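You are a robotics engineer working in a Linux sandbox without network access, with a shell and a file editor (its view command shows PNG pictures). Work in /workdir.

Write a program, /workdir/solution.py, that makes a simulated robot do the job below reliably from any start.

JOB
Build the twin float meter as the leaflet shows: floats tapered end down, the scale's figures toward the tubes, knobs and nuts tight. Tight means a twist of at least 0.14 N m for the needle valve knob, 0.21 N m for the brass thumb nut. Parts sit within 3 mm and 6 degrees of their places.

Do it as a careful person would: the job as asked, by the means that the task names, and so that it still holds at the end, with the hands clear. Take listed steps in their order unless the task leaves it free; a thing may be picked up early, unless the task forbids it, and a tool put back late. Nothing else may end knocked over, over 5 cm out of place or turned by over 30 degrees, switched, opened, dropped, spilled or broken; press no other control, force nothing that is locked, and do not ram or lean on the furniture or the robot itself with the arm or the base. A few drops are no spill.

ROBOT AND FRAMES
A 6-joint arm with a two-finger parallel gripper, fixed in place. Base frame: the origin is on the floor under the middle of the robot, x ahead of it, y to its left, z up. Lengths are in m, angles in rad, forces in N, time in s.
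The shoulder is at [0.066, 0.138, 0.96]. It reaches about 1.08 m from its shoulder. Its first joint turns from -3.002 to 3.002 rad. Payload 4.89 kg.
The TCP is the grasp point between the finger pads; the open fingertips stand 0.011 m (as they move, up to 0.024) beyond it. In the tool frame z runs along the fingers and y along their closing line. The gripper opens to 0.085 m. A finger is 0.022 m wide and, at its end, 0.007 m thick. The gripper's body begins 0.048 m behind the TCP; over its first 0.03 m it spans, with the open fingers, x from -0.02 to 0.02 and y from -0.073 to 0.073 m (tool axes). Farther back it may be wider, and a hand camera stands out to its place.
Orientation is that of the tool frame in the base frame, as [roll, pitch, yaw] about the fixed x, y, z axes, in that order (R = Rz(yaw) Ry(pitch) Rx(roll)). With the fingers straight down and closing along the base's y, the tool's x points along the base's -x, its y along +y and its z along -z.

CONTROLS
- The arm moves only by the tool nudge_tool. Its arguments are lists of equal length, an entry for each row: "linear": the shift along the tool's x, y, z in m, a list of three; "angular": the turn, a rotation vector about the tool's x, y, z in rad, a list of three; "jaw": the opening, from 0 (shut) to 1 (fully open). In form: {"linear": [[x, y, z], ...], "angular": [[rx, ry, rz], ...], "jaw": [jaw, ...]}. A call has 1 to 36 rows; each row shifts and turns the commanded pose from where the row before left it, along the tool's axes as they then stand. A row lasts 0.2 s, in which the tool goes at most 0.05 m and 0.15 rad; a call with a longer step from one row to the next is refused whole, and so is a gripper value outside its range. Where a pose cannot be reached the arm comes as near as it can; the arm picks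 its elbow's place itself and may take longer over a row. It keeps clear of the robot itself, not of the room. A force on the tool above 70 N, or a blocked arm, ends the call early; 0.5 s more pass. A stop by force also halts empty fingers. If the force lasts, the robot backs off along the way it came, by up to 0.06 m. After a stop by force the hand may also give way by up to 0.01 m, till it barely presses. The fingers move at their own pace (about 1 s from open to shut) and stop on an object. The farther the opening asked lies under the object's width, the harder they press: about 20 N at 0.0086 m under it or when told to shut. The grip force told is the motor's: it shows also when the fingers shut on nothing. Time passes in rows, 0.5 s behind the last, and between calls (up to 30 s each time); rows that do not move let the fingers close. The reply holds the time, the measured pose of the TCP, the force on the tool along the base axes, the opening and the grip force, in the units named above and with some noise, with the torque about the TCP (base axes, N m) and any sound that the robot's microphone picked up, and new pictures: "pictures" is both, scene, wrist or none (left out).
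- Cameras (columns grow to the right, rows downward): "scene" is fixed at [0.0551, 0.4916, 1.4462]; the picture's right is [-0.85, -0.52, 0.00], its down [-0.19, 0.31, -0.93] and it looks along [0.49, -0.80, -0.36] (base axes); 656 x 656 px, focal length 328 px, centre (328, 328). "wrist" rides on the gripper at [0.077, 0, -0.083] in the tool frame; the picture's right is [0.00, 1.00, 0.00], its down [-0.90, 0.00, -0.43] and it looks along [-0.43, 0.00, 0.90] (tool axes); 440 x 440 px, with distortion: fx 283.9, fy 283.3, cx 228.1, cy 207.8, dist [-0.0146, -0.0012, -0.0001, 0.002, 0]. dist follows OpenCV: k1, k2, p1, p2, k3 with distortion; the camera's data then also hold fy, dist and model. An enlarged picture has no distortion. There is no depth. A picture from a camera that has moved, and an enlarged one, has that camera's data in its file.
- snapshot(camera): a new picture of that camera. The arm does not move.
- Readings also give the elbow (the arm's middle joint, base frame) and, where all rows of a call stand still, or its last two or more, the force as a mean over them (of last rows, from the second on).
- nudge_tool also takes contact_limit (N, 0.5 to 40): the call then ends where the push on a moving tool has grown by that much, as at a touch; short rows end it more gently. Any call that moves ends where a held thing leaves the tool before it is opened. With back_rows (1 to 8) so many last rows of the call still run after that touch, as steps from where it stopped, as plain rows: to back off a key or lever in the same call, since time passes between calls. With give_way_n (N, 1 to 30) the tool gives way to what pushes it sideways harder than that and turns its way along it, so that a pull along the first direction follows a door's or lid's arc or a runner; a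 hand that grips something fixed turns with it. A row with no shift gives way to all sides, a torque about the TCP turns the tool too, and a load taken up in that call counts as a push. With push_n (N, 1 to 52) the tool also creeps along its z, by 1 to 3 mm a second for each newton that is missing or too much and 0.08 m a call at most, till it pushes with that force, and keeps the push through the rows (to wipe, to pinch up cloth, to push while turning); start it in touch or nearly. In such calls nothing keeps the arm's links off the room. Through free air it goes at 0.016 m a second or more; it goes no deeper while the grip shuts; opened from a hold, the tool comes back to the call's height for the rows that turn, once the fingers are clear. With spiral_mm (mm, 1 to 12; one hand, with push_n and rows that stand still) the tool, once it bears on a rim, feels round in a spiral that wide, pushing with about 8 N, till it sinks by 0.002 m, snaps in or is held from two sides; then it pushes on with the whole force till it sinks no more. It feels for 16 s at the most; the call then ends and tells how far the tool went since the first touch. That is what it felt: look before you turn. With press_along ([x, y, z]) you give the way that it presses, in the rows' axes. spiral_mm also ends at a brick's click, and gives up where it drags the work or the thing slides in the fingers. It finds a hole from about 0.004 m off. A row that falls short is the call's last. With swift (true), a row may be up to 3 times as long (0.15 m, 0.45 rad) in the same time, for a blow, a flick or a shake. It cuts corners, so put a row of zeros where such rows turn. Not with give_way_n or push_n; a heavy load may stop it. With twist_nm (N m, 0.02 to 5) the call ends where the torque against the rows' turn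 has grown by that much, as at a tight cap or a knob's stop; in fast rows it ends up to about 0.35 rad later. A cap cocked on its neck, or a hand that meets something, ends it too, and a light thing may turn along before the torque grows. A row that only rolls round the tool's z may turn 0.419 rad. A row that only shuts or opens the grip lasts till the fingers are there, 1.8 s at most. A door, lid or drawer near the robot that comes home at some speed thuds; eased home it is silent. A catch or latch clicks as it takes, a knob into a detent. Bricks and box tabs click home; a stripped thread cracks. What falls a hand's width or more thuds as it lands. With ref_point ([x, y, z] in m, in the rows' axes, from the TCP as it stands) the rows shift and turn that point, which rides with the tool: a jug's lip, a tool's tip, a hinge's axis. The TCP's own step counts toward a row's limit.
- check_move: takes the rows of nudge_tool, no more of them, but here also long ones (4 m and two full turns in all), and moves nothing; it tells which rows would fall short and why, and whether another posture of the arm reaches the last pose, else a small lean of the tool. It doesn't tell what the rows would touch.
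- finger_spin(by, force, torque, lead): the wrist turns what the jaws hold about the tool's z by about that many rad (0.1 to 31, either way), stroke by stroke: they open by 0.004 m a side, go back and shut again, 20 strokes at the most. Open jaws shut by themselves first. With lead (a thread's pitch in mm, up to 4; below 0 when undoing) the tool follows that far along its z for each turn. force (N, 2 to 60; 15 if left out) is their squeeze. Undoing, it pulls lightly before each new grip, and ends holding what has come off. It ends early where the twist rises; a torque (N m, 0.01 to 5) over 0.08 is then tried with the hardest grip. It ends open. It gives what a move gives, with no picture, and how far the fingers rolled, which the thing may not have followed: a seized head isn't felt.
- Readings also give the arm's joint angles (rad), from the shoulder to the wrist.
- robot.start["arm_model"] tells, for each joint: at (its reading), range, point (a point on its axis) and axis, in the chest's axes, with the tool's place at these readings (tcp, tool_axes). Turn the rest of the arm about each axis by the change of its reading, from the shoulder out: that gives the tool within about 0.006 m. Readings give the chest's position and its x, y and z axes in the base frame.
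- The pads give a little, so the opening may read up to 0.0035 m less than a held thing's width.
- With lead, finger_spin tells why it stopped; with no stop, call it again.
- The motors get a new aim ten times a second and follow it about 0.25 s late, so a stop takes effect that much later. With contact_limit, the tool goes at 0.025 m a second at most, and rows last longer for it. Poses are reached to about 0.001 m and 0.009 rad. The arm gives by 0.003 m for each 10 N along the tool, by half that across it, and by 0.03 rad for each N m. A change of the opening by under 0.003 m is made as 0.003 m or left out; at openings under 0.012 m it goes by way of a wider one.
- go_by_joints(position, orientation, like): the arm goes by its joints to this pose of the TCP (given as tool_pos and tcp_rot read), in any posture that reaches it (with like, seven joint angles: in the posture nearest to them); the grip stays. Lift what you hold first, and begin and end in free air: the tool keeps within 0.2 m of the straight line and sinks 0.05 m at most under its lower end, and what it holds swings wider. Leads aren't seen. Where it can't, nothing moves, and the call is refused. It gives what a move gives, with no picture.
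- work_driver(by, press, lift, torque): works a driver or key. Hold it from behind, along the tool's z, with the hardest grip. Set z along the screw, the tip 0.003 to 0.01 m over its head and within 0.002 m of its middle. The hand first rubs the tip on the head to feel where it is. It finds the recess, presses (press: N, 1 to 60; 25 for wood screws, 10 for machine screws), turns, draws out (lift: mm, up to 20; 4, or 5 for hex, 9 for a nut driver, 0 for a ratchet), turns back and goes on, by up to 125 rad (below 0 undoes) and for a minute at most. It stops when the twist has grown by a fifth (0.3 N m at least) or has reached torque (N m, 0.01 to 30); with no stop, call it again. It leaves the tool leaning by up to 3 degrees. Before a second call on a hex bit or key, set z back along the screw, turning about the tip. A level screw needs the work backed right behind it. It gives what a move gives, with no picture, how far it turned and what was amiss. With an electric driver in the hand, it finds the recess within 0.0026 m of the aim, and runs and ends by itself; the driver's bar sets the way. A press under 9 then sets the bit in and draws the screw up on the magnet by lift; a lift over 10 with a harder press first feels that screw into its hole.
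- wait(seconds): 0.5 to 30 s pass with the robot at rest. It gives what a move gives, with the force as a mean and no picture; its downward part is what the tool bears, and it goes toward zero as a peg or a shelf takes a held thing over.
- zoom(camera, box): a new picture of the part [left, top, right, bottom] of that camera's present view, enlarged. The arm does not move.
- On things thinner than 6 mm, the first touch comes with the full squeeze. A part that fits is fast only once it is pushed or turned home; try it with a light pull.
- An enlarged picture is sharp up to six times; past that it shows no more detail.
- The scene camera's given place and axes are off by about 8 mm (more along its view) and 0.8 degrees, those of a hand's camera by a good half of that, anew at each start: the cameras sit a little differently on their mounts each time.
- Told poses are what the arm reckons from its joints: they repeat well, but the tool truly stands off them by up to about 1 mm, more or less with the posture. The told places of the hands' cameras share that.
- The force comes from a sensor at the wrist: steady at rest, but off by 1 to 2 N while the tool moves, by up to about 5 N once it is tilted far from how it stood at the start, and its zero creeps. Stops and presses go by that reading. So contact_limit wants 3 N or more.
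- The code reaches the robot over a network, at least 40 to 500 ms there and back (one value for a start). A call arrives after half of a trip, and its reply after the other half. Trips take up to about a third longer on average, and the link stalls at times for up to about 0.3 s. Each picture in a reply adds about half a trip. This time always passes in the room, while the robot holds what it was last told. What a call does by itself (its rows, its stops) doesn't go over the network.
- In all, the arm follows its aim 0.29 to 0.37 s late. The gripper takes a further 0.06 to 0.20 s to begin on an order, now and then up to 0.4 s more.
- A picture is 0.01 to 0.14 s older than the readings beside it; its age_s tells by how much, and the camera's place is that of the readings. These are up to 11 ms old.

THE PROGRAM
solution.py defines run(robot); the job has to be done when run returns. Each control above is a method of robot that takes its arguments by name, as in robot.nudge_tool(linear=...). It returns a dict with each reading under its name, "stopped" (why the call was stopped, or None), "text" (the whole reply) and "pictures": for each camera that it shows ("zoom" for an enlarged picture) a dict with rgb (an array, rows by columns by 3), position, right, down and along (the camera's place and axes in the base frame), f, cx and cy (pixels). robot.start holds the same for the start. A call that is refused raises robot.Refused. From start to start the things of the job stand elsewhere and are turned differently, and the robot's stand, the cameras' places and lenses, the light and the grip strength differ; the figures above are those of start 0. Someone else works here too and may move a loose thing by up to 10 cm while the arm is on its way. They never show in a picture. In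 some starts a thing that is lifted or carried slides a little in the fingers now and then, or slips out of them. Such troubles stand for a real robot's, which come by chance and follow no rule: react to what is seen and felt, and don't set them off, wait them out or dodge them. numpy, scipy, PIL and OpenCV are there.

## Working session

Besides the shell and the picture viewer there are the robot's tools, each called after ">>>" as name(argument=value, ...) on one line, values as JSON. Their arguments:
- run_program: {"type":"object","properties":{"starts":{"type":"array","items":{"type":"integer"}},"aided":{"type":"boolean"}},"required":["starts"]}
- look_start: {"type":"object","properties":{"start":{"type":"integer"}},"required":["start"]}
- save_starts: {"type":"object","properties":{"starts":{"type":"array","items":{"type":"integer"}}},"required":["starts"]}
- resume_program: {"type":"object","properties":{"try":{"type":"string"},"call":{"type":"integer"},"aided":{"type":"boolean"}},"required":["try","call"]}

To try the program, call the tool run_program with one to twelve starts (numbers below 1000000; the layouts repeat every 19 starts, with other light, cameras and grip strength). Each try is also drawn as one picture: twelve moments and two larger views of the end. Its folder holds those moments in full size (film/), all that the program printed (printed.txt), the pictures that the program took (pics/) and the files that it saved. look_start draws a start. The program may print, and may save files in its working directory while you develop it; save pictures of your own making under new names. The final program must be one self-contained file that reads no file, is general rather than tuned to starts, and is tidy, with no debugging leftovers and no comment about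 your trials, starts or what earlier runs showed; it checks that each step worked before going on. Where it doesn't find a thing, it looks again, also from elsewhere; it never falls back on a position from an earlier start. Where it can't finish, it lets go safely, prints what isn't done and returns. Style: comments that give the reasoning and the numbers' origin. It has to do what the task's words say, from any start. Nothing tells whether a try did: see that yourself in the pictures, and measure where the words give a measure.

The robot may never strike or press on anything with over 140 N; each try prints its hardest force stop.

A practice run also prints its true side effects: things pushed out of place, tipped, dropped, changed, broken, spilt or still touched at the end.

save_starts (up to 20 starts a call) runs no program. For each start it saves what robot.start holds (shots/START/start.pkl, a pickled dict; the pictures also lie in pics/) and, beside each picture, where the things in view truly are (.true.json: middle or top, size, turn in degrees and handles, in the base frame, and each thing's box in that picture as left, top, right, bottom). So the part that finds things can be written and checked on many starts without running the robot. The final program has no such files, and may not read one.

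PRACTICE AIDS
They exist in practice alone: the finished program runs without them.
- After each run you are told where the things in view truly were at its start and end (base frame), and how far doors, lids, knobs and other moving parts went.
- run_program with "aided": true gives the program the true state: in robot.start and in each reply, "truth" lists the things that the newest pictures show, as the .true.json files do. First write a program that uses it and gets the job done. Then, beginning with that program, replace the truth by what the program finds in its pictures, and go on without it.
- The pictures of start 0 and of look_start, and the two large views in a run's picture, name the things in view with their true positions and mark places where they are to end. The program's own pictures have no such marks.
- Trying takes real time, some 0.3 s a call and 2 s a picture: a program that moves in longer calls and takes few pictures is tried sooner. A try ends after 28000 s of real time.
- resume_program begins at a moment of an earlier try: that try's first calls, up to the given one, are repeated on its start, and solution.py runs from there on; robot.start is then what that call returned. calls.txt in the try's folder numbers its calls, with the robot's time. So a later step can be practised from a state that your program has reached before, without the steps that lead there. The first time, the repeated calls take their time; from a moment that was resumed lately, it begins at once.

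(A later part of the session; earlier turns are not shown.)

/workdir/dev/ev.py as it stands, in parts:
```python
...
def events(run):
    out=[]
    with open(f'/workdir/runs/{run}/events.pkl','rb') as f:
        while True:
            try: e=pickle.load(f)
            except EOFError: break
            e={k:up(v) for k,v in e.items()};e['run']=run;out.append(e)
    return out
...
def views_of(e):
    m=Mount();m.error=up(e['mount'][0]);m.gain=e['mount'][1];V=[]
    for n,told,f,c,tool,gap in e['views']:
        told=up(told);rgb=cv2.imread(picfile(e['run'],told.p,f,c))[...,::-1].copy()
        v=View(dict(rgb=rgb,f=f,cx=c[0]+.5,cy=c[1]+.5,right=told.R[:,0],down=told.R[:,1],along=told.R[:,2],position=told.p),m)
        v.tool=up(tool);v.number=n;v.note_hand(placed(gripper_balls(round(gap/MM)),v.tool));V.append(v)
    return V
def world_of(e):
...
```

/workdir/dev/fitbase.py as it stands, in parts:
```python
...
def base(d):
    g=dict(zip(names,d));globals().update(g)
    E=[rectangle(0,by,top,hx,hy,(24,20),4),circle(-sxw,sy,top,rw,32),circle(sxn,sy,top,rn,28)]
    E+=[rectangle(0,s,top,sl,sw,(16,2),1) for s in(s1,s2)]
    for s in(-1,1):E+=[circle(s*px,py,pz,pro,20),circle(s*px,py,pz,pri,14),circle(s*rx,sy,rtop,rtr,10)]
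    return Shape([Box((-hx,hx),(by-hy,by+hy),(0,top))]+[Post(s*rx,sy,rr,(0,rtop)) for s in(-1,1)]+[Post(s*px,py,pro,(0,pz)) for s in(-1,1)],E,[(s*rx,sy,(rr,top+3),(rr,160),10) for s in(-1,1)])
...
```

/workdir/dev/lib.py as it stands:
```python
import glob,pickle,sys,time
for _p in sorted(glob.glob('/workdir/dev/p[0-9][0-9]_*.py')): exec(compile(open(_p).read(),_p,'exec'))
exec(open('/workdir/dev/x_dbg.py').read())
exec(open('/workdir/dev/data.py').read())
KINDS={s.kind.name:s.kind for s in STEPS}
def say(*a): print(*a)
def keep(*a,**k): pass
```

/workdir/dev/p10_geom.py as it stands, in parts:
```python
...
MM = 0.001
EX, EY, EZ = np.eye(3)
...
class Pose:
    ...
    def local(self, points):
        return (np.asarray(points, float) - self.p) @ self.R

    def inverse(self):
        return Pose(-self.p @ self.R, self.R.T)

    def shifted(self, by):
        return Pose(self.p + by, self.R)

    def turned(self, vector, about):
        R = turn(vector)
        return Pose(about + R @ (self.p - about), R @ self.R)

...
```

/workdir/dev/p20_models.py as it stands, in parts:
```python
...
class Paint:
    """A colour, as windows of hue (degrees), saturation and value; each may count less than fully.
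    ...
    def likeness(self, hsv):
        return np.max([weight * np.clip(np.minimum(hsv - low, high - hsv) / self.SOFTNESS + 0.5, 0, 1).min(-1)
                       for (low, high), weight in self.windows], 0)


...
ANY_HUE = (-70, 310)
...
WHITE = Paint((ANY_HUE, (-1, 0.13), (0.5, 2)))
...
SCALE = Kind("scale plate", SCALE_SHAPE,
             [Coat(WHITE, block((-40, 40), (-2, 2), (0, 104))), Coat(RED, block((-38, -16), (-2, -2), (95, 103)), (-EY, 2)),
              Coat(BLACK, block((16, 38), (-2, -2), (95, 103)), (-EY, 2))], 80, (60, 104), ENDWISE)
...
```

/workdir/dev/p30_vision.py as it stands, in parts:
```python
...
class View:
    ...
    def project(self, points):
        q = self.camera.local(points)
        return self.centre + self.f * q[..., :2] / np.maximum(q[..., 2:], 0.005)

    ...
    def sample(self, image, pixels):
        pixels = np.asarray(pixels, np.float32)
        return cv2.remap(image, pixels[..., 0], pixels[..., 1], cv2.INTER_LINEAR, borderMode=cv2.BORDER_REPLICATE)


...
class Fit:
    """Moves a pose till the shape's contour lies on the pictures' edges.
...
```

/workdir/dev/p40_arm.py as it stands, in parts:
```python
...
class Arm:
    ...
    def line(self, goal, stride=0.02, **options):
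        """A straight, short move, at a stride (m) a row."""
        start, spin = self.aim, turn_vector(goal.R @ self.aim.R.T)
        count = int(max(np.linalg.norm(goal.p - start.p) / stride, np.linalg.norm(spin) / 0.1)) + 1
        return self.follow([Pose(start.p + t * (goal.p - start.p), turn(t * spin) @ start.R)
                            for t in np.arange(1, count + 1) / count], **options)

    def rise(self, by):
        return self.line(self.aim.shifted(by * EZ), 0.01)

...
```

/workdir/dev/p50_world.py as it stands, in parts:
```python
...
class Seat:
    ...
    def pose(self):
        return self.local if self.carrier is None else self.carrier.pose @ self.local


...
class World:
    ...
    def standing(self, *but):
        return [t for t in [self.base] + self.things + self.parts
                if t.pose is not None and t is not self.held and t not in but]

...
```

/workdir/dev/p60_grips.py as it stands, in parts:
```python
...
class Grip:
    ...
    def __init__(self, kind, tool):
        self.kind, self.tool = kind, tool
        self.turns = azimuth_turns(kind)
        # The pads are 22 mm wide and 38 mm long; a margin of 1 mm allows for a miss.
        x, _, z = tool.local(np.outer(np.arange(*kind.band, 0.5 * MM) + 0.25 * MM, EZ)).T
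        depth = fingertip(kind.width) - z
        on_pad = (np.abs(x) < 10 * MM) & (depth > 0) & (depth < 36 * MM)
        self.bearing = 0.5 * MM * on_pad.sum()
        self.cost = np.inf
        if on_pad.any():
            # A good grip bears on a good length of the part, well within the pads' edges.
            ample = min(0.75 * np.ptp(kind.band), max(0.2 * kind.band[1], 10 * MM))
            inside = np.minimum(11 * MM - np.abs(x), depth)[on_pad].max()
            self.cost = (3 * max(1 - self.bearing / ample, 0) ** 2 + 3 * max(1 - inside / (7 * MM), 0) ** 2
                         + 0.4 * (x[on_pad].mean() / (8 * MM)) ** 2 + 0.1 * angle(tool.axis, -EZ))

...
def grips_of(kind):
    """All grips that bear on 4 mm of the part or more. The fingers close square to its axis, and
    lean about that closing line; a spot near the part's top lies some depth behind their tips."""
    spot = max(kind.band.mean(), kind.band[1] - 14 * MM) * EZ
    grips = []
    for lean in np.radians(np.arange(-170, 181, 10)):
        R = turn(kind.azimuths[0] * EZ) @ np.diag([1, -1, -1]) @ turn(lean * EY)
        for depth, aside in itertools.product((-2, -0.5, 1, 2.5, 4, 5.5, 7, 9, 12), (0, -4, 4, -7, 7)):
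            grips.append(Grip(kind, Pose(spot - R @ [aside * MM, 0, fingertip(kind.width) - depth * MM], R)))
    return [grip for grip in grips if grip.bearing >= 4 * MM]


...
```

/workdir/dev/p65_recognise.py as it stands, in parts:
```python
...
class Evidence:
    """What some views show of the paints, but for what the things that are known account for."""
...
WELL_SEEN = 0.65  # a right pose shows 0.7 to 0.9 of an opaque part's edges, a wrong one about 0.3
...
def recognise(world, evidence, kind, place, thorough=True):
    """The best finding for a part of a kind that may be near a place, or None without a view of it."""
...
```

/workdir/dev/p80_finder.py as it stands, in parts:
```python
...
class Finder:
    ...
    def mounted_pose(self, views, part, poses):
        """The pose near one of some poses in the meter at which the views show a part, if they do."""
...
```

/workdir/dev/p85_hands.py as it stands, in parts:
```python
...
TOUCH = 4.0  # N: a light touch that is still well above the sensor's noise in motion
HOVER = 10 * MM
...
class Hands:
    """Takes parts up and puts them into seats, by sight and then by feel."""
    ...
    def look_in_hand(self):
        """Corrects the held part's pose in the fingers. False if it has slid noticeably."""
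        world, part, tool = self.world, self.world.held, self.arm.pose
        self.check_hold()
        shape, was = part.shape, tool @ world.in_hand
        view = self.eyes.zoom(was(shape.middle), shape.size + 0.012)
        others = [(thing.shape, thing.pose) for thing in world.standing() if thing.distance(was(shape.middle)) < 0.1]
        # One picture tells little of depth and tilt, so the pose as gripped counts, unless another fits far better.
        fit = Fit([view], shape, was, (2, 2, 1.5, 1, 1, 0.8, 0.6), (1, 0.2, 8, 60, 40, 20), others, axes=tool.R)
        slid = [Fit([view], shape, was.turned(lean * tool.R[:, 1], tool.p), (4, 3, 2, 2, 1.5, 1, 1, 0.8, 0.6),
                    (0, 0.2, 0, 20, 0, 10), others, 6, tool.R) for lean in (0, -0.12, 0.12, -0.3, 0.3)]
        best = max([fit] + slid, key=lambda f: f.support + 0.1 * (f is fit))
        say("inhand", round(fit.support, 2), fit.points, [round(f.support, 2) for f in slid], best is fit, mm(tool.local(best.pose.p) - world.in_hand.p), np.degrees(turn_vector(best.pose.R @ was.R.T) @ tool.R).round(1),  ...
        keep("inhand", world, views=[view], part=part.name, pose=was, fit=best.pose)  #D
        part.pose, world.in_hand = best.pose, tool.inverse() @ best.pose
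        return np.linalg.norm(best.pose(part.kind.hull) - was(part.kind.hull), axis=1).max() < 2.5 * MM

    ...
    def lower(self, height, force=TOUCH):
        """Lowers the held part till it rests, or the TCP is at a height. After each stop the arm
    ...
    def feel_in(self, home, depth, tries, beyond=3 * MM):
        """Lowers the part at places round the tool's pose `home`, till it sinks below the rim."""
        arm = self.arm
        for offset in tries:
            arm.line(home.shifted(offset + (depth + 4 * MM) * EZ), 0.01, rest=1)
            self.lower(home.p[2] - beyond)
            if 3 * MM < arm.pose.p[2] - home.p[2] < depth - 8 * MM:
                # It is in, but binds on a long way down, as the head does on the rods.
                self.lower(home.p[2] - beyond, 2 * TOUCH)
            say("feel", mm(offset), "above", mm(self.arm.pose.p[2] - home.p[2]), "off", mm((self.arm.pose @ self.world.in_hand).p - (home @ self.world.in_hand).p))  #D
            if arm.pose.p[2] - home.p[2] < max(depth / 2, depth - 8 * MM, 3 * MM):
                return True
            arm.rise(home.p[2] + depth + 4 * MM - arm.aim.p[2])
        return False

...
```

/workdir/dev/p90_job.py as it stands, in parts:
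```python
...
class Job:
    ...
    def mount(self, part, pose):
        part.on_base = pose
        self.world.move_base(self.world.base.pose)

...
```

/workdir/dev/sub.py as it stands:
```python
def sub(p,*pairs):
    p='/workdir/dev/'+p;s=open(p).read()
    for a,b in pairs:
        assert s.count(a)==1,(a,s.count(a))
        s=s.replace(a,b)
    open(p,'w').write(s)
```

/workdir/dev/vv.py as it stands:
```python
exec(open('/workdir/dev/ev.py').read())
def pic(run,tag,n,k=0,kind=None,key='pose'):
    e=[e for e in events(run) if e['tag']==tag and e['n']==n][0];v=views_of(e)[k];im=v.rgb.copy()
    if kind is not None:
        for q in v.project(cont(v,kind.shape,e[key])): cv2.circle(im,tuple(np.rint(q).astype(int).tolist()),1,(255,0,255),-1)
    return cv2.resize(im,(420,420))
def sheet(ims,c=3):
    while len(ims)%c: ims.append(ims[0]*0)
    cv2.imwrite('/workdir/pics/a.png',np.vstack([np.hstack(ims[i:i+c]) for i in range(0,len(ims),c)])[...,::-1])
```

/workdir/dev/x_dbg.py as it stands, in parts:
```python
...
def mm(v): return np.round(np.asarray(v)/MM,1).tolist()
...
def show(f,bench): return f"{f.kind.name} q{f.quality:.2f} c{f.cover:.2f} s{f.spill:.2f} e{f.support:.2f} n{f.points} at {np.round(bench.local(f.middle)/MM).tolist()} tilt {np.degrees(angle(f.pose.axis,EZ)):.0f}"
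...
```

```bash
cd /workdir; cat > /tmp/e.py <<'E'
exec(open('/workdir/dev/sub.py').read())
sub('p85_hands.py',
("""        fit = Fit([view], shape, was, (2, 2, 1.5, 1, 1, 0.8, 0.6), (1, 0.2, 8, 60, 40, 20), others, axes=tool.R)
        slid = [Fit([view], shape, was.turned(lean * tool.R[:, 1], tool.p), (4, 3, 2, 2, 1.5, 1, 1, 0.8, 0.6),
                    (0, 0.2, 0, 20, 0, 10), others, 6, tool.R) for lean in (0, -0.12, 0.12, -0.3, 0.3)]
        best = max([fit] + slid, key=lambda f: f.support + 0.1 * (f is fit))
""","""        fit = Fit([view], shape, was, (2, 2, 1.5, 1, 1, 0.8, 0.6), (1, 0.2, 8, 60, 40, 20), others, axes=tool.R)
        sinkings = np.arange(0, min(np.ptp(part.kind.band), 25 * MM), 6 * MM) if fit.support < WELL_SEEN else [0]
        slid = [Fit([view], shape, was.turned(lean * tool.R[:, 1], tool.p).shifted(-sinking * EZ),
                    (4, 3, 2, 2, 1.5, 1, 1, 0.8, 0.6), (0, 0.2, 0, 20, 0, 10), others, 6, tool.R)
                for sinking in sinkings for lean in (0, -0.12, 0.12, -0.3, 0.3)]
        best = max([fit] + slid, key=lambda f: f.support * min(f.points / max(0.8 * fit.points, 1), 1)
                   + 0.1 * (f is fit) - 0.003 * np.linalg.norm(f.pose.p - was.p) / MM)
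"""),
("[round(f.support, 2) for f in slid], best is fit,","round(best.support, 2), best is fit,"),
("""            arm.line(home.shifted(offset + (depth + 4 * MM) * EZ), 0.01, rest=1)
            self.lower(home.p[2] - beyond)
""","""            if arm.line(home.shifted(offset + (depth + 4 * MM) * EZ), 0.01, rest=1, contact_limit=2 * TOUCH):
                self.lower(home.p[2] - beyond)
            if arm.pose.p[2] - home.p[2] > depth + 2.5 * MM:
                # It touches above the rim, so it has slid in the fingers.
                say("touch above the rim", mm(arm.pose.p[2] - home.p[2]))  #D
                arm.rise(HOVER)
                break
"""))
E
python3 /tmp/e.py; cat > dev/w3.py <<'E'
exec(open('/workdir/dev/vv.py').read())
def say(*a): OUT.append(a)
for run in sys.argv[1:]:
    for e in events(run):
        if e['tag']!='inhand': continue
        w=world_of(e);v=views_of(e)[0];w.in_hand=e['tool'].inverse()@e['pose']
        class E_: zoom=staticmethod(lambda *a:v)
        class F_: eyes=E_
        h=Hands(w,F_);h.check_hold=lambda:None;OUT=[];t0=time.time();h.look_in_hand()
        d=np.linalg.norm(w.held.pose(w.held.kind.hull)-e['fit'](w.held.kind.hull),axis=1).max()
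        if d>0.0005 or OUT[0][3]<0.45 or not OUT[0][4]: print(run,e['n'],e['part'],*OUT[0][1:7],'diff',mm(d),round(time.time()-t0,1))
E
(OMP_NUM_THREADS=1 python3 dev/w3.py 017_start0 017_start1 017_start3 017_start5 017_start9 014_start0 > /tmp/o1 2>&1 & OMP_NUM_THREADS=1 python3 dev/w3.py 014_start10 014_start2 014_start3 014_start4 014_start7 013_start3 > /tmp/o2 2>&1; wait); cat /tmp/o1 /tmp/o2 | cut -c1-150
```

```text
017_start0 424 scale plate 0.57 86 0.8 False [-0.2, -0.4, 3.4] [ 0.1  0.2 -0.1] diff 0.0 0.5
017_start3 349 narrow float 0.57 48 0.77 False [0.5, -0.4, -0.9] [-0.1  1.7  0. ] diff 0.0 0.4
017_start3 471 scale plate 0.35 88 0.8 False [-4.2, 0.2, 16.3] [ 0.1 -0.3 -0.1] diff 16.9 0.6
017_start3 477 scale plate 0.43 89 0.79 False [-3.6, 0.1, 16.3] [ 0.1 -0.5 -0.1] diff 16.7 0.6
017_start5 182 needle valve knob 0.21 76 0.81 False [0.4, 0.1, 2.5] [ 0.   0.4 -0. ] diff 0.0 0.3
017_start5 185 needle valve knob 0.2 75 0.83 False [0.2, 0.0, 2.6] [-0.  0.  0.] diff 0.0 0.3
017_start5 290 wide sight tube 0.44 210 0.44 True [0.2, 0.8, -0.0] [-0.2  0.  -0. ] diff 0.0 0.6
017_start5 306 narrow sight tube 0.39 205 0.39 True [0.1, 0.0, 0.0] [-0.  -0.1 -0. ] diff 0.0 0.5
017_start5 324 narrow sight tube 0.22 202 0.22 True [-0.6, -0.1, -0.0] [0.  0.3 0. ] diff 0.0 0.8
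017_start5 327 narrow sight tube 0.26 194 0.4 False [1.9, 0.5, -3.8] [ 0.1 -0.5  0. ] diff 0.0 0.6
017_start5 330 narrow sight tube 0.38 133 0.38 True [0.0, 0.2, 0.0] [-0.1  0.  -0.1] diff 0.0 0.6
017_start5 349 wide float 0.53 80 0.65 False [1.4, 0.4, 0.6] [0.  2.5 0. ] diff 0.0 0.4
017_start9 277 wide sight tube 0.39 205 0.39 True [0.0, 0.5, -0.0] [-0. -0. -0.] diff 0.0 0.5
017_start9 280 wide sight tube 0.41 206 0.41 True [-0.1, -0.6, -0.0] [-0.   0.1 -0. ] diff 0.0 0.6
017_start9 296 narrow sight tube 0.37 207 0.37 True [-0.2, 0.1, -0.0] [ 0.2  0.  -0. ] diff 0.0 0.6
017_start9 299 narrow sight tube 0.41 209 0.41 True [0.5, -0.2, 0.0] [ 0.1 -0.  -0. ] diff 0.0 0.6
017_start9 318 wide float 0.6 77 0.73 False [0.9, -0.2, -1.2] [-0.   1.3  0. ] diff 0.0 0.4
017_start9 333 narrow float 0.6 55 0.76 False [0.6, 0.2, 0.4] [0.3 1.9 0. ] diff 0.0 0.4
014_start0 471 splash guard 0.42 85 0.68 False [-2.7, 0.2, 2.4] [-0.2 -2.1  0.4] diff 3.5 0.5
014_start10 177 needle valve knob 0.79 74 0.92 False [0.4, -0.1, 0.7] [0.  0.8 0. ] diff 0.0 0.2
014_start10 291 wide sight tube 0.4 217 0.4 True [0.1, 0.1, 0.1] [-0.1 -0.1 -0. ] diff 0.0 0.5
014_start10 344 wide float 0.55 77 0.69 False [1.0, -0.2, -0.5] [ 0.1  2.5 -0. ] diff 0.0 0.4
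014_start10 368 narrow float 0.59 46 0.72 False [-0.7, -0.4, 0.1] [ 0.1 -1.9 -0.2] diff 0.0 0.4
014_start10 489 splash guard 0.45 86 0.61 False [-0.8, 0.7, 2.4] [ 0.1  0.8 -0.1] diff 0.0 0.5
014_start10 533 head block 0.65 59 0.81 False [-0.8, -0.0, -0.3] [-0.  -2.  -0.1] diff 0.0 0.3
014_start3 119 needle valve knob 0.55 116 0.75 False [-1.4, -0.9, 2.1] [ 0.2 -2.6 -0.2] diff 0.0 0.4
014_start3 302 wide sight tube 0.34 175 0.6 False [-0.1, -0.2, 3.1] [ 0.4 -0.2  0. ] diff 0.0 0.6
014_start3 548 narrow float stop 0.65 102 0.77 False [-0.3, -0.2, -0.4] [-0.7  0.5  1. ] diff 0.0 0.2
014_start3 574 scale plate 0.3 86 0.85 False [-0.2, -0.4, 3.6] [ 0.   0.3 -0.1] diff 0.0 0.5
014_start4 388 wide float 0.58 76 0.58 True [0.0, -0.2, 0.0] [-0.   0.2 -0. ] diff 1.7 0.4
014_start4 796 scale plate 0.75 87 0.92 False [0.3, -0.5, 1.5] [0.1 0.4 0.1] diff 0.0 0.2
014_start7 317 wide sight tube 0.39 130 0.39 True [-0.4, -0.5, -0.0] [0.2 0.  0. ] diff 0.0 0.6
014_start7 339 narrow sight tube 0.38 206 0.38 True [0.2, -0.1, 0.0] [ 0.2 -0.1 -0. ] diff 0.0 0.5
014_start7 342 narrow sight tube 0.4 206 0.4 True [-0.7, -0.2, -0.1] [0.  0.2 0. ] diff 0.0 0.6
014_start7 364 wide float 0.54 74 0.72 False [1.6, 0.3, -0.2] [-0.   2.6  0. ] diff 0.3 0.4
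014_start7 516 head block 0.75 57 0.87 False [-0.1, -0.1, 1.4] [-0. -0. -0.] diff 0.0 0.2
013_start3 116 needle valve knob 0.33 119 0.77 False [1.3, -0.0, 3.2] [ 0.1 -0.3 -0.1] diff 0.2 0.3
013_start3 135 needle valve knob 0.71 76 0.83 False [1.2, -0.3, 0.7] [ 0.   0.9 -0. ] diff 0.0 0.2
013_start3 319 scale plate 0.78 86 0.78 True [0.6, -0.7, 0.0] [ 0.1  0.3 -0. ] diff 0.6 0.2
013_start3 321 scale plate 0.65 62 0.83 False [2.5, 0.1, -0.5] [ 0.   1.4 -0.2] diff 2.8 0.2
013_start3 355 splash guard 0.33 82 0.68 False [0.1, -0.1, 4.5] [-0.  -0.3 -0. ] diff 4.5 0.6
013_start3 357 splash guard 0.48 82 0.59 False [0.1, -1.1, 2.6] [ 0.1  2.1 -0. ] diff 4.1 0.6
013_start3 359 splash guard 0.43 83 0.61 False [-0.3, 0.4, 3.0] [-0.1  2.2 -0. ] diff 5.9 0.6
013_start3 426 splash guard 0.43 83 0.59 False [-0.3, 0.7, 3.5] [-0.   2.5 -0. ] diff 6.7 0.6
013_start3 493 splash guard 0.36 82 0.59 False [0.9, 0.6, 2.5] [-0.1  2.8  0. ] diff 5.5 0.6
013_start3 561 splash guard 0.59 87 0.59 True [1.0, 0.5, -0.2] [-0.   0.6  0.2] diff 0.5 0.5
```

```bash
cd /workdir; python3 - <<'E'
exec(open('/workdir/dev/sub.py').read())
sub('p60_grips.py',("max(0.2 * kind.band[1], 10 * MM))","max(0.28 * kind.band[1], 10 * MM))"),("(-2, -0.5, 1, 2.5, 4, 5.5, 7, 9, 12)","(-2, -0.5, 1, 2.5, 4, 5.5, 7, 9, 13)"))
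E
(OMP_NUM_THREADS=1 python3 dev/u3.py 0 3 4 6 > /tmp/o1 2>&1 & OMP_NUM_THREADS=1 python3 dev/u3.py 8 12 14 17 > /tmp/o2 2>&1; wait); cat /tmp/o1 /tmp/o2
```

```text
0 spot [-0.0, -160.0, 0.0] | 0.0 L0 b8 W0.02:0.58 | 0.0 L0 b8 W-0.86:-0.30 | 2.9 L10 b7 | 2.6 L10 b7 | 0.2 L0 b28 | 0.2 L0 b28 | 0.4 L0 b10 | 0.9 L0 b8 | 0.8 L0 b8 | 1.2 L0 b8 | 0.7 L10 b28 | 0.7 L10 b28 | 0.5 L0 b9 | 0.6 L0 b7 W-1.20:1.20 | 1.1 L10 b7 W-1.20:1.20
3 spot [60.0, -160.0, 0.0] | 1.5 L40 b9 W0.10:0.66 | 0.1 L0 b8 W-0.82:-0.26 | 2.6 L10 b7 | 2.5 L10 b7 | 0.2 L0 b28 | 0.2 L0 b28 | 0.4 L0 b10 | 0.4 L0 b10 | 0.8 L0 b6 | 4.2 L40 b7 | 0.7 L10 b28 | 0.7 L10 b28 | 0.5 L0 b9 | 0.3 L0 b7 W-1.20:1.20 | 0.3 L0 b7 W-1.20:1.20
4 spot [40.0, -160.0, 0.0] | 0.0 L0 b8 W0.22:0.82 | 0.2 L0 b8 W-0.62:-0.06 | 2.3 L10 b7 | 2.6 L10 b7 | 0.2 L0 b28 | 0.2 L0 b28 | 0.4 L0 b10 | 0.8 L10 b8 | 0.8 L0 b8 | narrow float stop STAGE [inf, np.float64(2.0)] t12.0 | 0.7 L10 b28 | 0.7 L10 b28 | 1.9 L0 b6 | 0.5 L0 b7 W-1.20:1.20 | 0.2 L0 b7 W-1.20:1.20
6 spot [-0.0, -160.0, 0.0] | 0.2 L0 b8 W0.10:0.66 | 0.0 L0 b8 W-0.78:-0.22 | 2.8 L10 b7 | 2.6 L10 b7 | 0.2 L0 b28 | 0.2 L0 b28 | 0.4 L0 b10 | 0.4 L0 b10 | 1.6 L20 b8 | 0.6 L0 b8 | 1.4 L0 b18 | 0.7 L10 b28 | 0.5 L0 b9 | 0.3 L0 b7 W-1.20:1.20 | 1.1 L10 b7 W-1.20:1.20
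8 spot [-60.0, -160.0, 0.0] | 0.0 L0 b8 W0.30:0.86 | 0.0 L0 b8 W-0.58:-0.02 | 2.4 L10 b7 | 2.6 L10 b7 | 0.2 L10 b28 | 0.2 L0 b28 | 0.4 L0 b10 | 0.4 L0 b10 | 0.5 L0 b8 | 0.8 L0 b6 | 0.7 L10 b28 | splash guard STAGE [np.float64(0.2), np.float64(0.6)] t1.5 | 1.0 L10 b9 | 1.3 L0 b6 W-1.20:1.20 | 3.2 L40 b6 W-1.20:1.20
12 spot [-40.0, -160.0, 0.0] | 0.1 L0 b8 W0.22:0.78 | 3.0 L50 b10 W-0.66:-0.10 | 2.8 L10 b7 | 2.5 L10 b7 | 0.2 L10 b28 | 0.3 L10 b28 | 0.4 L0 b10 | 0.4 L0 b10 | 0.6 L0 b8 | 1.1 L10 b6 | 0.7 L10 b28 | 0.7 L10 b28 | 0.4 L0 b9 | 1.2 L0 b6 W-1.20:1.20 | 1.1 L20 b7 W-1.20:1.20
14 spot [-40.0, -160.0, 0.0] | 0.2 L0 b8 W0.26:0.82 | 0.0 L0 b8 W0.86:1.46 | 2.3 L10 b7 | 3.6 L10 b7 | 0.2 L0 b28 | 0.2 L0 b28 | 0.4 L0 b10 | 0.4 L0 b10 | 0.9 L0 b6 | 0.5 L0 b8 | 0.7 L10 b28 | 0.7 L10 b28 | 0.5 L0 b9 | 0.9 L10 b7 W-1.20:1.20 | 1.5 L0 b6 W-1.20:1.20
17 spot [-60.0, -160.0, 0.0] | 0.0 L0 b8 W0.26:0.82 | 0.0 L0 b8 W-0.62:-0.06 | 2.5 L10 b7 | 3.0 L10 b7 | 0.2 L0 b28 | 0.2 L0 b28 | 0.6 L0 b8 | 0.4 L0 b10 | 1.0 L0 b6 | 0.9 L0 b8 | 0.7 L10 b28 | 0.7 L10 b28 | 0.5 L0 b9 | 0.6 L0 b7 W-1.20:1.20 | 0.2 L0 b7 W-1.20:1.20
```

```bash
cd /workdir; cat dev/w1.py; echo ------; cat dev/w2.py; echo -----; cat dev/t16.py; echo ----; cat dev/t15.py; grep -v "  lower" runs/017_start6/log.txt | grep -i scale | cut -c1-220
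```

```text
exec(open('/workdir/dev/ev.py').read())
def new_gain(run,E=None):
    E=E or events(run);e=[e for e in E if e['tag']=='survey'][0];V=views_of(e);w=world_of(e)
    trays=[t for t in w.things if 'tray' in t.name];fl=np.array(list(itertools.product(range(-110,111,10),range(-110,111,10),[4])))*MM
    px=np.concatenate([v.sample(v.rgb,v.project(t.pose(fl))[None])[0][v.shows(t.pose(fl))] for v in V for t in trays])
    return TRAY_BEIGE/np.median(px,0)
if __name__=='__main__':
  for run in sys.argv[1:]:
    A=events(run);g=new_gain(run,A);print(run,g.round(2))
    for e in A:
        if e['tag']=='inspect' and ('splash guard' in e['kinds'] or 'scale plate' in e['kinds'] or 'head block' in e['kinds']):
            V=views_of(e);V[0].mount.gain=g;w=world_of(e);ev=Evidence(V,w.standing())
            F=[recognise(w,ev,KINDS[k],e['place']) for k in e['kinds']]
            print(e['n'],len(V),mm(w.base.pose.local(e['place'])),[show(f,w.base.pose) for f in F if f])
------
__name__='x';exec(open('/workdir/dev/w1.py').read())
# right-case and wrong-case qualities of the glance
def fin(w):
    f=Finder.__new__(Finder);f.world=w;return f
import io
for run in sys.argv[1:]:
    A=events(run);g=new_gain(run,A);print(run)
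    for i,e in enumerate(A):
        if e['tag']=='check':
            V=views_of(e);V[0].mount.gain=g;w=world_of(e)
            part=min([p for p in w.parts if p.name==e['part']],key=lambda p:np.linalg.norm(p.pose.p-e['pose'].p))
            fin(w).mounted_pose(V,part,[e['pose']])
            b=[x for x in A[:i] if x['tag']=='base'][-1]
            V=views_of(b);V[0].mount.gain=g
            print('      NEG',end=' ');fin(w).mounted_pose(V,part,[e['pose']])
-----
import sys;__name__='x';exec(open('dev/t15.py').read())
# close views only
for s in map(int,sys.argv[1:]):
    w,V,T,P,vs=mkworld(s)
    for t in T:
        if t['name'] not in KINDS: continue
        kind=KINDS[t['name']]
        if kind in(SCALE,GUARD): continue
        oth=[Part(KINDS[u['name']],level_pose([*u['centre'][:2],u['foot_top_z'][0]])) for u in T if u is not t and 'sight' in u['name'] and 'sight' in t['name']];ev=Evidence(t['views'],w.standing()+oth);p=np.r_[np.array(t['centre'][:2])+np.random.normal(0,.003,2),0.75]
        if 'tube' in kind.name and 'bush' not in kind.name: p[2]=0.79
        t0=time.time();f=recognise(w,ev,kind,p);t0=time.time()-t0
        if f is None: print(s,kind.name,'NONE BAD');continue
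        e=np.linalg.norm(f.middle-t['centre'])/MM;tl=np.degrees(angle(f.pose.axis,EZ))
        o=kind.name.replace('wide','X').replace('narrow','wide').replace('X','narrow');g=recognise(w,ev,KINDS[o],p) if o!=kind.name else None
        print(f"{s} {kind.name:18s} n{len(t['views'])} t{t0:.1f} e{e:.1f} tilt {tl:.0f}/{t['tilt']} c{f.cover:.2f} s{f.spill:.2f} e{f.support:.2f} q{f.quality:.2f}"+(' BAD' if e>3 or abs(tl-t['tilt'])>9 else ''),g and f'other {g.quality:.2f}')
----
exec(open('dev/lib.py').read())
KINDS={k.name:k for k in (KNOB,WIDE_BUSH,NARROW_BUSH,WIDE_TUBE,NARROW_TUBE,WIDE_FLOAT,NARROW_FLOAT,WIDE_STOP,NARROW_STOP,SCALE,GUARD,HEAD,NUT)}
def mkworld(s):
    V,T,P,m=load(s)
    log,_=pickle.load(open(f'/workdir/data/c{s}.pkl','rb'))
    for tag,a,r in log:
        if 'zoom' in r['pictures']:
            v=[v for t,v in V if v.rgb.shape==r['pictures']['zoom']['rgb'].shape and np.array_equal(v.rgb[:3],r['pictures']['zoom']['rgb'][:3])][0]
            v.note_hand(placed(gripper_balls(85),Pose(a['tool_pos'],Rotation.from_euler('xyz',a['tcp_rot']).as_matrix())))
    vs=[v for t,v in V if t in('obl','top')]
    w=World.__new__(World);w.bench_height=0.74;w.held=None;w.parts=[];w.holders=[];w.base=Thing("base",BASE,P,BASE_COATS)
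    v=View(log[0][2]['pictures']['wrist'],m);f=v.rgb.astype(np.float32)+1
    pl=Plan(P([0,0.15,0]),0.4,4*MM)
    light=np.clip((f.min(2)/np.percentile(f.min(2),95)-0.5)*3,0,1)
    r=pl.find(pl.draw(v,light,0.74,0.3),[(-235,235,-20,25,-1),(-210,210,0,25,1)],P.yaw+np.arange(-.3,.31,.03))
    w.things=[Thing('leaflet',LEAFLET,level_pose((r[1],r[2],0.74),r[3]),LEAFLET_COATS)]
    for t in T:
        if 'tray' in t['name']: w.things.append(Thing(t['name'],TUBE_TRAY if 'tube' in t['name'] else FRAME_TRAY,level_pose([*t['centre'][:2],0.74],np.radians(t['yaw']))))
        if t['name'] in('scale plate','splash guard'): w.things.append(Part(KINDS[t['name']],level_pose([*t['centre'][:2],t['foot_top_z'][0]],np.radians(t['yaw']))))
    trays=[t for t in w.things if 'tray' in t.name];fl=np.array(list(itertools.product(range(-110,111,10),range(-110,111,10),[4])))*MM
    px=np.concatenate([v.sample(v.rgb,v.project(t.pose(fl))[None])[0][v.shows(t.pose(fl))] for v in vs for t in trays])
    m.gain=TRAY_BEIGE/np.median(px,0)
    return w,V,T,P,vs
if __name__=='__main__':
  for s in map(int,sys.argv[1:]):
    w,V,T,P,vs=mkworld(s);t0=time.time()
    plan=Plan(P([0,0.05,0]),0.6,3*MM);loc=P.local(np.dstack([plan.places,plan.places[...,0]*0+.74]))
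    allowed=(np.abs(loc[...,0])<0.53)&(loc[...,1]>-0.25)&(loc[...,1]<0.37)
    ev=Evidence(vs,w.standing())
    for kind in KINDS.values():
        if kind in(SCALE,GUARD): continue
        spots=ev.spots(kind.paint,plan,0.79 if kind.paint is GLASS else 0.75,allowed)
        F=[f for f in (recognise(w,ev,kind,p) for p in spots) if f]
        line=f'{s} {kind.name:18s} n={len(spots)}'
        used=set()
        for t in T:
            if t['name']==kind.name:
                f=min(F,key=lambda f:np.linalg.norm(f.middle-t['centre'])) if F else None
                if f is None: line+=' NONE';continue
                e=np.linalg.norm(f.middle-t['centre'])/MM;tl=np.degrees(angle(f.pose.axis,EZ))
                if e<10: used|={id(g) for g in F if np.linalg.norm(g.middle-f.middle)<0.01}
                line+=f" | e{e:.1f} tilt {tl:.0f}/{t['tilt']} c{f.cover:.2f} s{f.spill:.2f} e{f.support:.2f} q{f.quality:.2f}"+(' BAD' if e>3 or abs(tl-t['tilt'])>9 else '')
        print(line,'| false',[round(f.quality,2) for f in F if id(f) not in used])
    print('time',round(time.time()-t0,1))
    45   42 guesses scale plate 50 [(np.float64(1.06), [0.582, -0.107, 0.015]), (np.float64(0.96), [0.58, 0.002, 0.017]), (np.float64(0.46), [0.245, 0.089, 0.056]), (np.float64(0.45), [0.251, 0.033, 0.056])]
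    57   46 inspect 2 ['scale plate q0.62 c0.94 s0.60 e0.27 n181 at [596.0, -114.0, 8.0] tilt 79']
    62   48 inspect 3 ['scale plate q0.48 c0.80 s0.44 e0.13 n220 at [570.0, -90.0, 55.0] tilt 148']
    71   52 inspect 2 ['scale plate q0.54 c0.80 s0.45 e0.19 n169 at [572.0, 22.0, 45.0] tilt 151']
    76   54 inspect 3 ['scale plate q0.26 c0.85 s0.65 e0.07 n182 at [586.0, 45.0, 54.0] tilt 17']
    86   58 inspect 2 ['scale plate q0.62 c0.11 s0.00 e0.51 n169 at [245.0, 88.0, 57.0] tilt 0']
    92   60 inspect 3 ['scale plate q0.63 c0.10 s0.00 e0.53 n243 at [245.0, 89.0, 56.0] tilt 0']
    92   60 guesses scale plate 10 [(np.float64(1.13), [0.572, 0.123, 0.028]), (np.float64(1.02), [0.58, -0.092, 0.017]), (np.float64(0.46), [0.245, 0.089, 0.056]), (np.float64(0.45), [0.251, 0.033, 0.056])]
   102   64 inspect 2 ['scale plate q0.41 c0.62 s0.33 e0.13 n169 at [547.0, 159.0, 41.0] tilt 89']
   106   66 inspect 3 ['scale plate q0.33 c0.60 s0.37 e0.10 n235 at [571.0, 172.0, 34.0] tilt 72']
   131   70 inspect 2 ['scale plate q0.64 c0.00 s0.00 e0.64 n169 at [250.0, 33.0, 56.0] tilt 0']
   142   72 inspect 3 ['scale plate q0.58 c0.00 s0.00 e0.58 n243 at [250.0, 33.0, 56.0] tilt 0']
```

```bash
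cd /workdir; cat > dev/w4.py <<'E'
exec(open('/workdir/dev/vv.py').read())
def say(*a): OUT.append(a)
def fin(w):
    f=Finder.__new__(Finder);f.world=w;return f
OLD=WHITE.windows
NEW=Paint((ANY_HUE, (-1, 0.13), (0.5, 2)),(ANY_HUE,(-1,0.16),(0.22,2),0.8)).windows
for run in sys.argv[1:]:
    A=events(run);print(run)
    for i,e in enumerate(A):
        if e['tag']=='inspect' and 'scale plate' in e['kinds'] and len(e['views'])==2 and abs(world_of(e).base.pose.local(e['place'])[0])<0.5 and world_of(e).base.pose.local(e['place'])[1]<0.3:
            s=''
            for W in (OLD,NEW):
                WHITE.windows=W;V=views_of(e);w=world_of(e);f=recognise(w,Evidence(V,w.standing()),SCALE,e['place']);s+=' | '+show(f,w.base.pose)[12:]
            print('  insp',e['n'],s)
        if e['tag'] in('check','examine') and e['part']=='scale plate':
            b=[x for x in A[:i] if x['tag']=='base'][-1];s=''
            for W in (OLD,NEW):
                WHITE.windows=W;w=world_of(e);part=[p for p in w.parts if p.kind is SCALE][0];OUT=[]
                fin(w).mounted_pose(views_of(e),part,[e['pose']]);fin(w).mounted_pose(views_of(b),part,[e['pose']]);s+=' | '+OUT[0][2][12:36]+' neg '+OUT[1][2][12:36]
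            print('  ',e['tag'],e['n'],s)
E
(OMP_NUM_THREADS=1 python3 dev/w4.py 017_start6 017_start0 017_start1 017_start3 017_start5 017_start9 > /tmp/o1 2>&1 & OMP_NUM_THREADS=1 python3 dev/w4.py 017_start8 014_start10 014_start2 014_start3 014_start4 014_start7 > /tmp/o2 2>&1; wait); cat /tmp/o1 /tmp/o2 | cut -c1-170
```

```text
017_start6
  insp 58  | q0.62 c0.11 s0.00 e0.51 n169 at [245.0, 88.0, 57.0] tilt 0 | q0.65 c0.15 s0.01 e0.51 n169 at [245.0, 88.0, 57.0] tilt 0
  insp 70  | q0.64 c0.00 s0.00 e0.64 n169 at [250.0, 33.0, 56.0] tilt 0 | q0.68 c0.04 s0.00 e0.64 n169 at [250.0, 33.0, 56.0] tilt 0
017_start0
  insp 46  | q1.37 c0.82 s0.00 e0.56 n169 at [239.0, 86.0, 56.0] tilt 0 | q1.41 c0.86 s0.01 e0.56 n169 at [239.0, 86.0, 56.0] tilt 0
   check 442  | q0.63 c0.32 s0.15 e0.46  neg q0.32 c0.14 s0.15 e0.33  | q0.92 c0.62 s0.16 e0.46  neg q0.43 c0.45 s0.34 e0.33 
017_start1
  insp 46  | q1.38 c0.82 s0.00 e0.56 n169 at [261.0, 63.0, 56.0] tilt 0 | q1.41 c0.86 s0.01 e0.56 n169 at [261.0, 63.0, 56.0] tilt 0
   check 481  | q0.69 c0.34 s0.16 e0.50  neg q0.19 c0.20 s0.19 e0.18  | q0.92 c0.59 s0.17 e0.50  neg q0.28 c0.47 s0.36 e0.18 
017_start3
  insp 46  | q1.15 c0.60 s0.00 e0.55 n169 at [253.0, 57.0, 56.0] tilt 0 | q1.33 c0.78 s0.00 e0.55 n169 at [253.0, 57.0, 56.0] tilt 0
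  insp 486  | q0.45 c0.30 s0.09 e0.23 n74 at [328.0, 26.0, 59.0] tilt 175 | q0.47 c0.34 s0.11 e0.23 n74 at [328.0, 26.0, 59.0] tilt 175
017_start5
  insp 46  | q1.26 c0.71 s0.00 e0.55 n169 at [254.0, 49.0, 56.0] tilt 0 | q1.38 c0.83 s0.01 e0.55 n169 at [254.0, 49.0, 56.0] tilt 0
   check 434  | q0.25 c0.01 s0.08 e0.32  neg q0.13 c0.00 s0.04 e0.17  | q0.46 c0.30 s0.16 e0.32  neg q0.27 c0.37 s0.27 e0.17 
   examine 440  | q0.08 c0.02 s0.08 e0.16  neg q0.12 c0.00 s0.05 e0.17  | q0.16 c0.69 s0.66 e0.16  neg q0.27 c0.37 s0.27 e0.17 
Traceback (most recent call last):
  File "/workdir/dev/w4.py", line 18, in <module>
    WHITE.windows=W;w=world_of(e);part=[p for p in w.parts if p.kind is SCALE][0];OUT=[]
                                       ~~~~~~~~~~~~~~~~~~~~~~~~~~~~~~~~~~~~~~~^^^
IndexError: list index out of range
017_start8
  insp 46  | q1.00 c0.43 s0.00 e0.57 n169 at [270.0, 45.0, 57.0] tilt 0 | q1.33 c0.77 s0.00 e0.57 n169 at [270.0, 46.0, 57.0] tilt 0
  insp 52  | q0.65 c0.03 s0.00 e0.61 n159 at [286.0, -8.0, 56.0] tilt 0 | q1.11 c0.50 s0.00 e0.61 n159 at [286.0, -8.0, 56.0] tilt 0
014_start10
  insp 46  | q1.38 c0.84 s0.00 e0.54 n169 at [272.0, 71.0, 56.0] tilt 0 | q1.41 c0.87 s0.01 e0.54 n169 at [272.0, 71.0, 56.0] tilt 0
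   check 474  | q0.81 c0.42 s0.05 e0.45  neg q0.34 c0.40 s0.29 e0.24  | q1.03 c0.70 s0.11 e0.45  neg q0.42 c0.63 s0.44 e0.24 
   examine 480  | q0.46 c0.13 s0.10 e0.51  neg q0.33 c0.39 s0.30 e0.24  | q0.57 c0.78 s0.62 e0.51  neg q0.41 c0.62 s0.45 e0.24 
014_start2
  insp 46  | q1.45 c0.85 s0.00 e0.60 n169 at [245.0, 55.0, 56.0] tilt 0 | q1.48 c0.88 s0.00 e0.60 n169 at [245.0, 55.0, 56.0] tilt 0
   check 475  | q0.80 c0.40 s0.02 e0.42  neg q0.24 c0.42 s0.30 e0.13  | q0.98 c0.67 s0.11 e0.42  neg q0.29 c0.62 s0.46 e0.13 
   examine 481  | q0.63 c0.37 s0.21 e0.57  neg q0.31 c0.42 s0.30 e0.20  | q0.77 c0.87 s0.54 e0.57  neg q0.36 c0.62 s0.46 e0.20 
014_start3
  insp 50  | q1.21 c0.65 s0.00 e0.56 n169 at [252.0, 57.0, 56.0] tilt 0 | q1.35 c0.80 s0.00 e0.56 n169 at [252.0, 57.0, 56.0] tilt 0
   check 597  | q0.48 c0.08 s0.08 e0.47  neg q0.35 c0.01 s0.03 e0.36  | q0.60 c0.25 s0.13 e0.47  neg q0.33 c0.09 s0.12 e0.36 
   examine 603  | q0.39 c0.10 s0.14 e0.50  neg q0.36 c0.01 s0.02 e0.38  | q0.38 c0.53 s0.59 e0.50  neg q0.35 c0.09 s0.12 e0.38 
Traceback (most recent call last):
  File "/workdir/dev/w4.py", line 18, in <module>
    WHITE.windows=W;w=world_of(e);part=[p for p in w.parts if p.kind is SCALE][0];OUT=[]
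                                       ~~~~~~~~~~~~~~~~~~~~~~~~~~~~~~~~~~~~~~~^^^
IndexError: list index out of range
```

```bash
cd /workdir; cat > /tmp/a.py <<'E'
exec(open('/workdir/dev/vv.py').read())
ims=[]
for run,n in (('017_start6',58),('017_start8',46),('017_start3',46)):
    e=[e for e in events(run) if e['tag']=='inspect' and e['n']==n][0]
    for v in views_of(e):
        v.likeness(WHITE);w=world_of(e)
        P=recognise(w,Evidence(views_of(e),w.standing()),SCALE,e['place']).pose
        px=v.project(P(np.array([(x,0,z) for x in(-33,33) for z in (30,55,80)])*MM))
        print(run,v.mount.gain.round(2),np.round(v.sample(v.hsv,px[None])[0],2).tolist())
        ims.append(cv2.resize(v.rgb,(420,420)))
sheet(ims)
E
OMP_NUM_THREADS=1 python3 /tmp/a.py
```

```text
017_start6 [0.86 0.86 0.84] [[38.95000076293945, 0.20000000298023224, 0.5899999737739563], [39.04999923706055, 0.1899999976158142, 0.5899999737739563], [37.900001525878906, 0.1899999976158142, 0.550000011920929], [37.880001068115234, 0.20999999344348907, 0.5600000023841858], [38.38999938964844, 0.20000000298023224, 0.5600000023841858], [39.61000061035156, 0.20000000298023224, 0.5199999809265137]]
017_start6 [0.86 0.86 0.84] [[38.5, 0.20999999344348907, 0.5600000023841858], [39.310001373291016, 0.20000000298023224, 0.5600000023841858], [38.939998626708984, 0.18000000715255737, 0.550000011920929], [37.90999984741211, 0.20000000298023224, 0.5199999809265137], [38.189998626708984, 0.18000000715255737, 0.5199999809265137], [38.91999816894531, 0.18000000715255737, 0.5199999809265137]]
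017_start8 [0.85 0.82 0.79] [[36.66999816894531, 0.12999999523162842, 0.5600000023841858], [35.619998931884766, 0.10999999940395355, 0.550000011920929], [35.56999969482422, 0.11999999731779099, 0.5400000214576721], [35.56999969482422, 0.15000000596046448, 0.5199999809265137], [35.5, 0.11999999731779099, 0.5], [30.489999771118164, 0.07999999821186066, 0.47999998927116394]]
017_start8 [0.85 0.82 0.79] [[34.4900016784668, 0.11999999731779099, 0.550000011920929], [32.36000061035156, 0.10999999940395355, 0.550000011920929], [33.13999938964844, 0.10999999940395355, 0.5299999713897705], [35.2599983215332, 0.12999999523162842, 0.5199999809265137], [34.81999969482422, 0.11999999731779099, 0.5299999713897705], [31.200000762939453, 0.10000000149011612, 0.49000000953674316]]
017_start3 [0.9  0.89 0.89] [[32.16999816894531, 0.12999999523162842, 0.6299999952316284], [34.7599983215332, 0.11999999731779099, 0.6399999856948853], [35.029998779296875, 0.11999999731779099, 0.6100000143051147], [35.2599983215332, 0.12999999523162842, 0.6700000166893005], [37.369998931884766, 0.11999999731779099, 0.6899999976158142], [38.15999984741211, 0.11999999731779099, 0.6700000166893005]]
017_start3 [0.9  0.89 0.89] [[36.650001525878906, 0.12999999523162842, 0.6600000262260437], [35.63999938964844, 0.12999999523162842, 0.6700000166893005], [36.220001220703125, 0.11999999731779099, 0.6700000166893005], [41.380001068115234, 0.10999999940395355, 0.7200000286102295], [42.150001525878906, 0.10999999940395355, 0.7200000286102295], [42.529998779296875, 0.10999999940395355, 0.7099999785423279]]
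```

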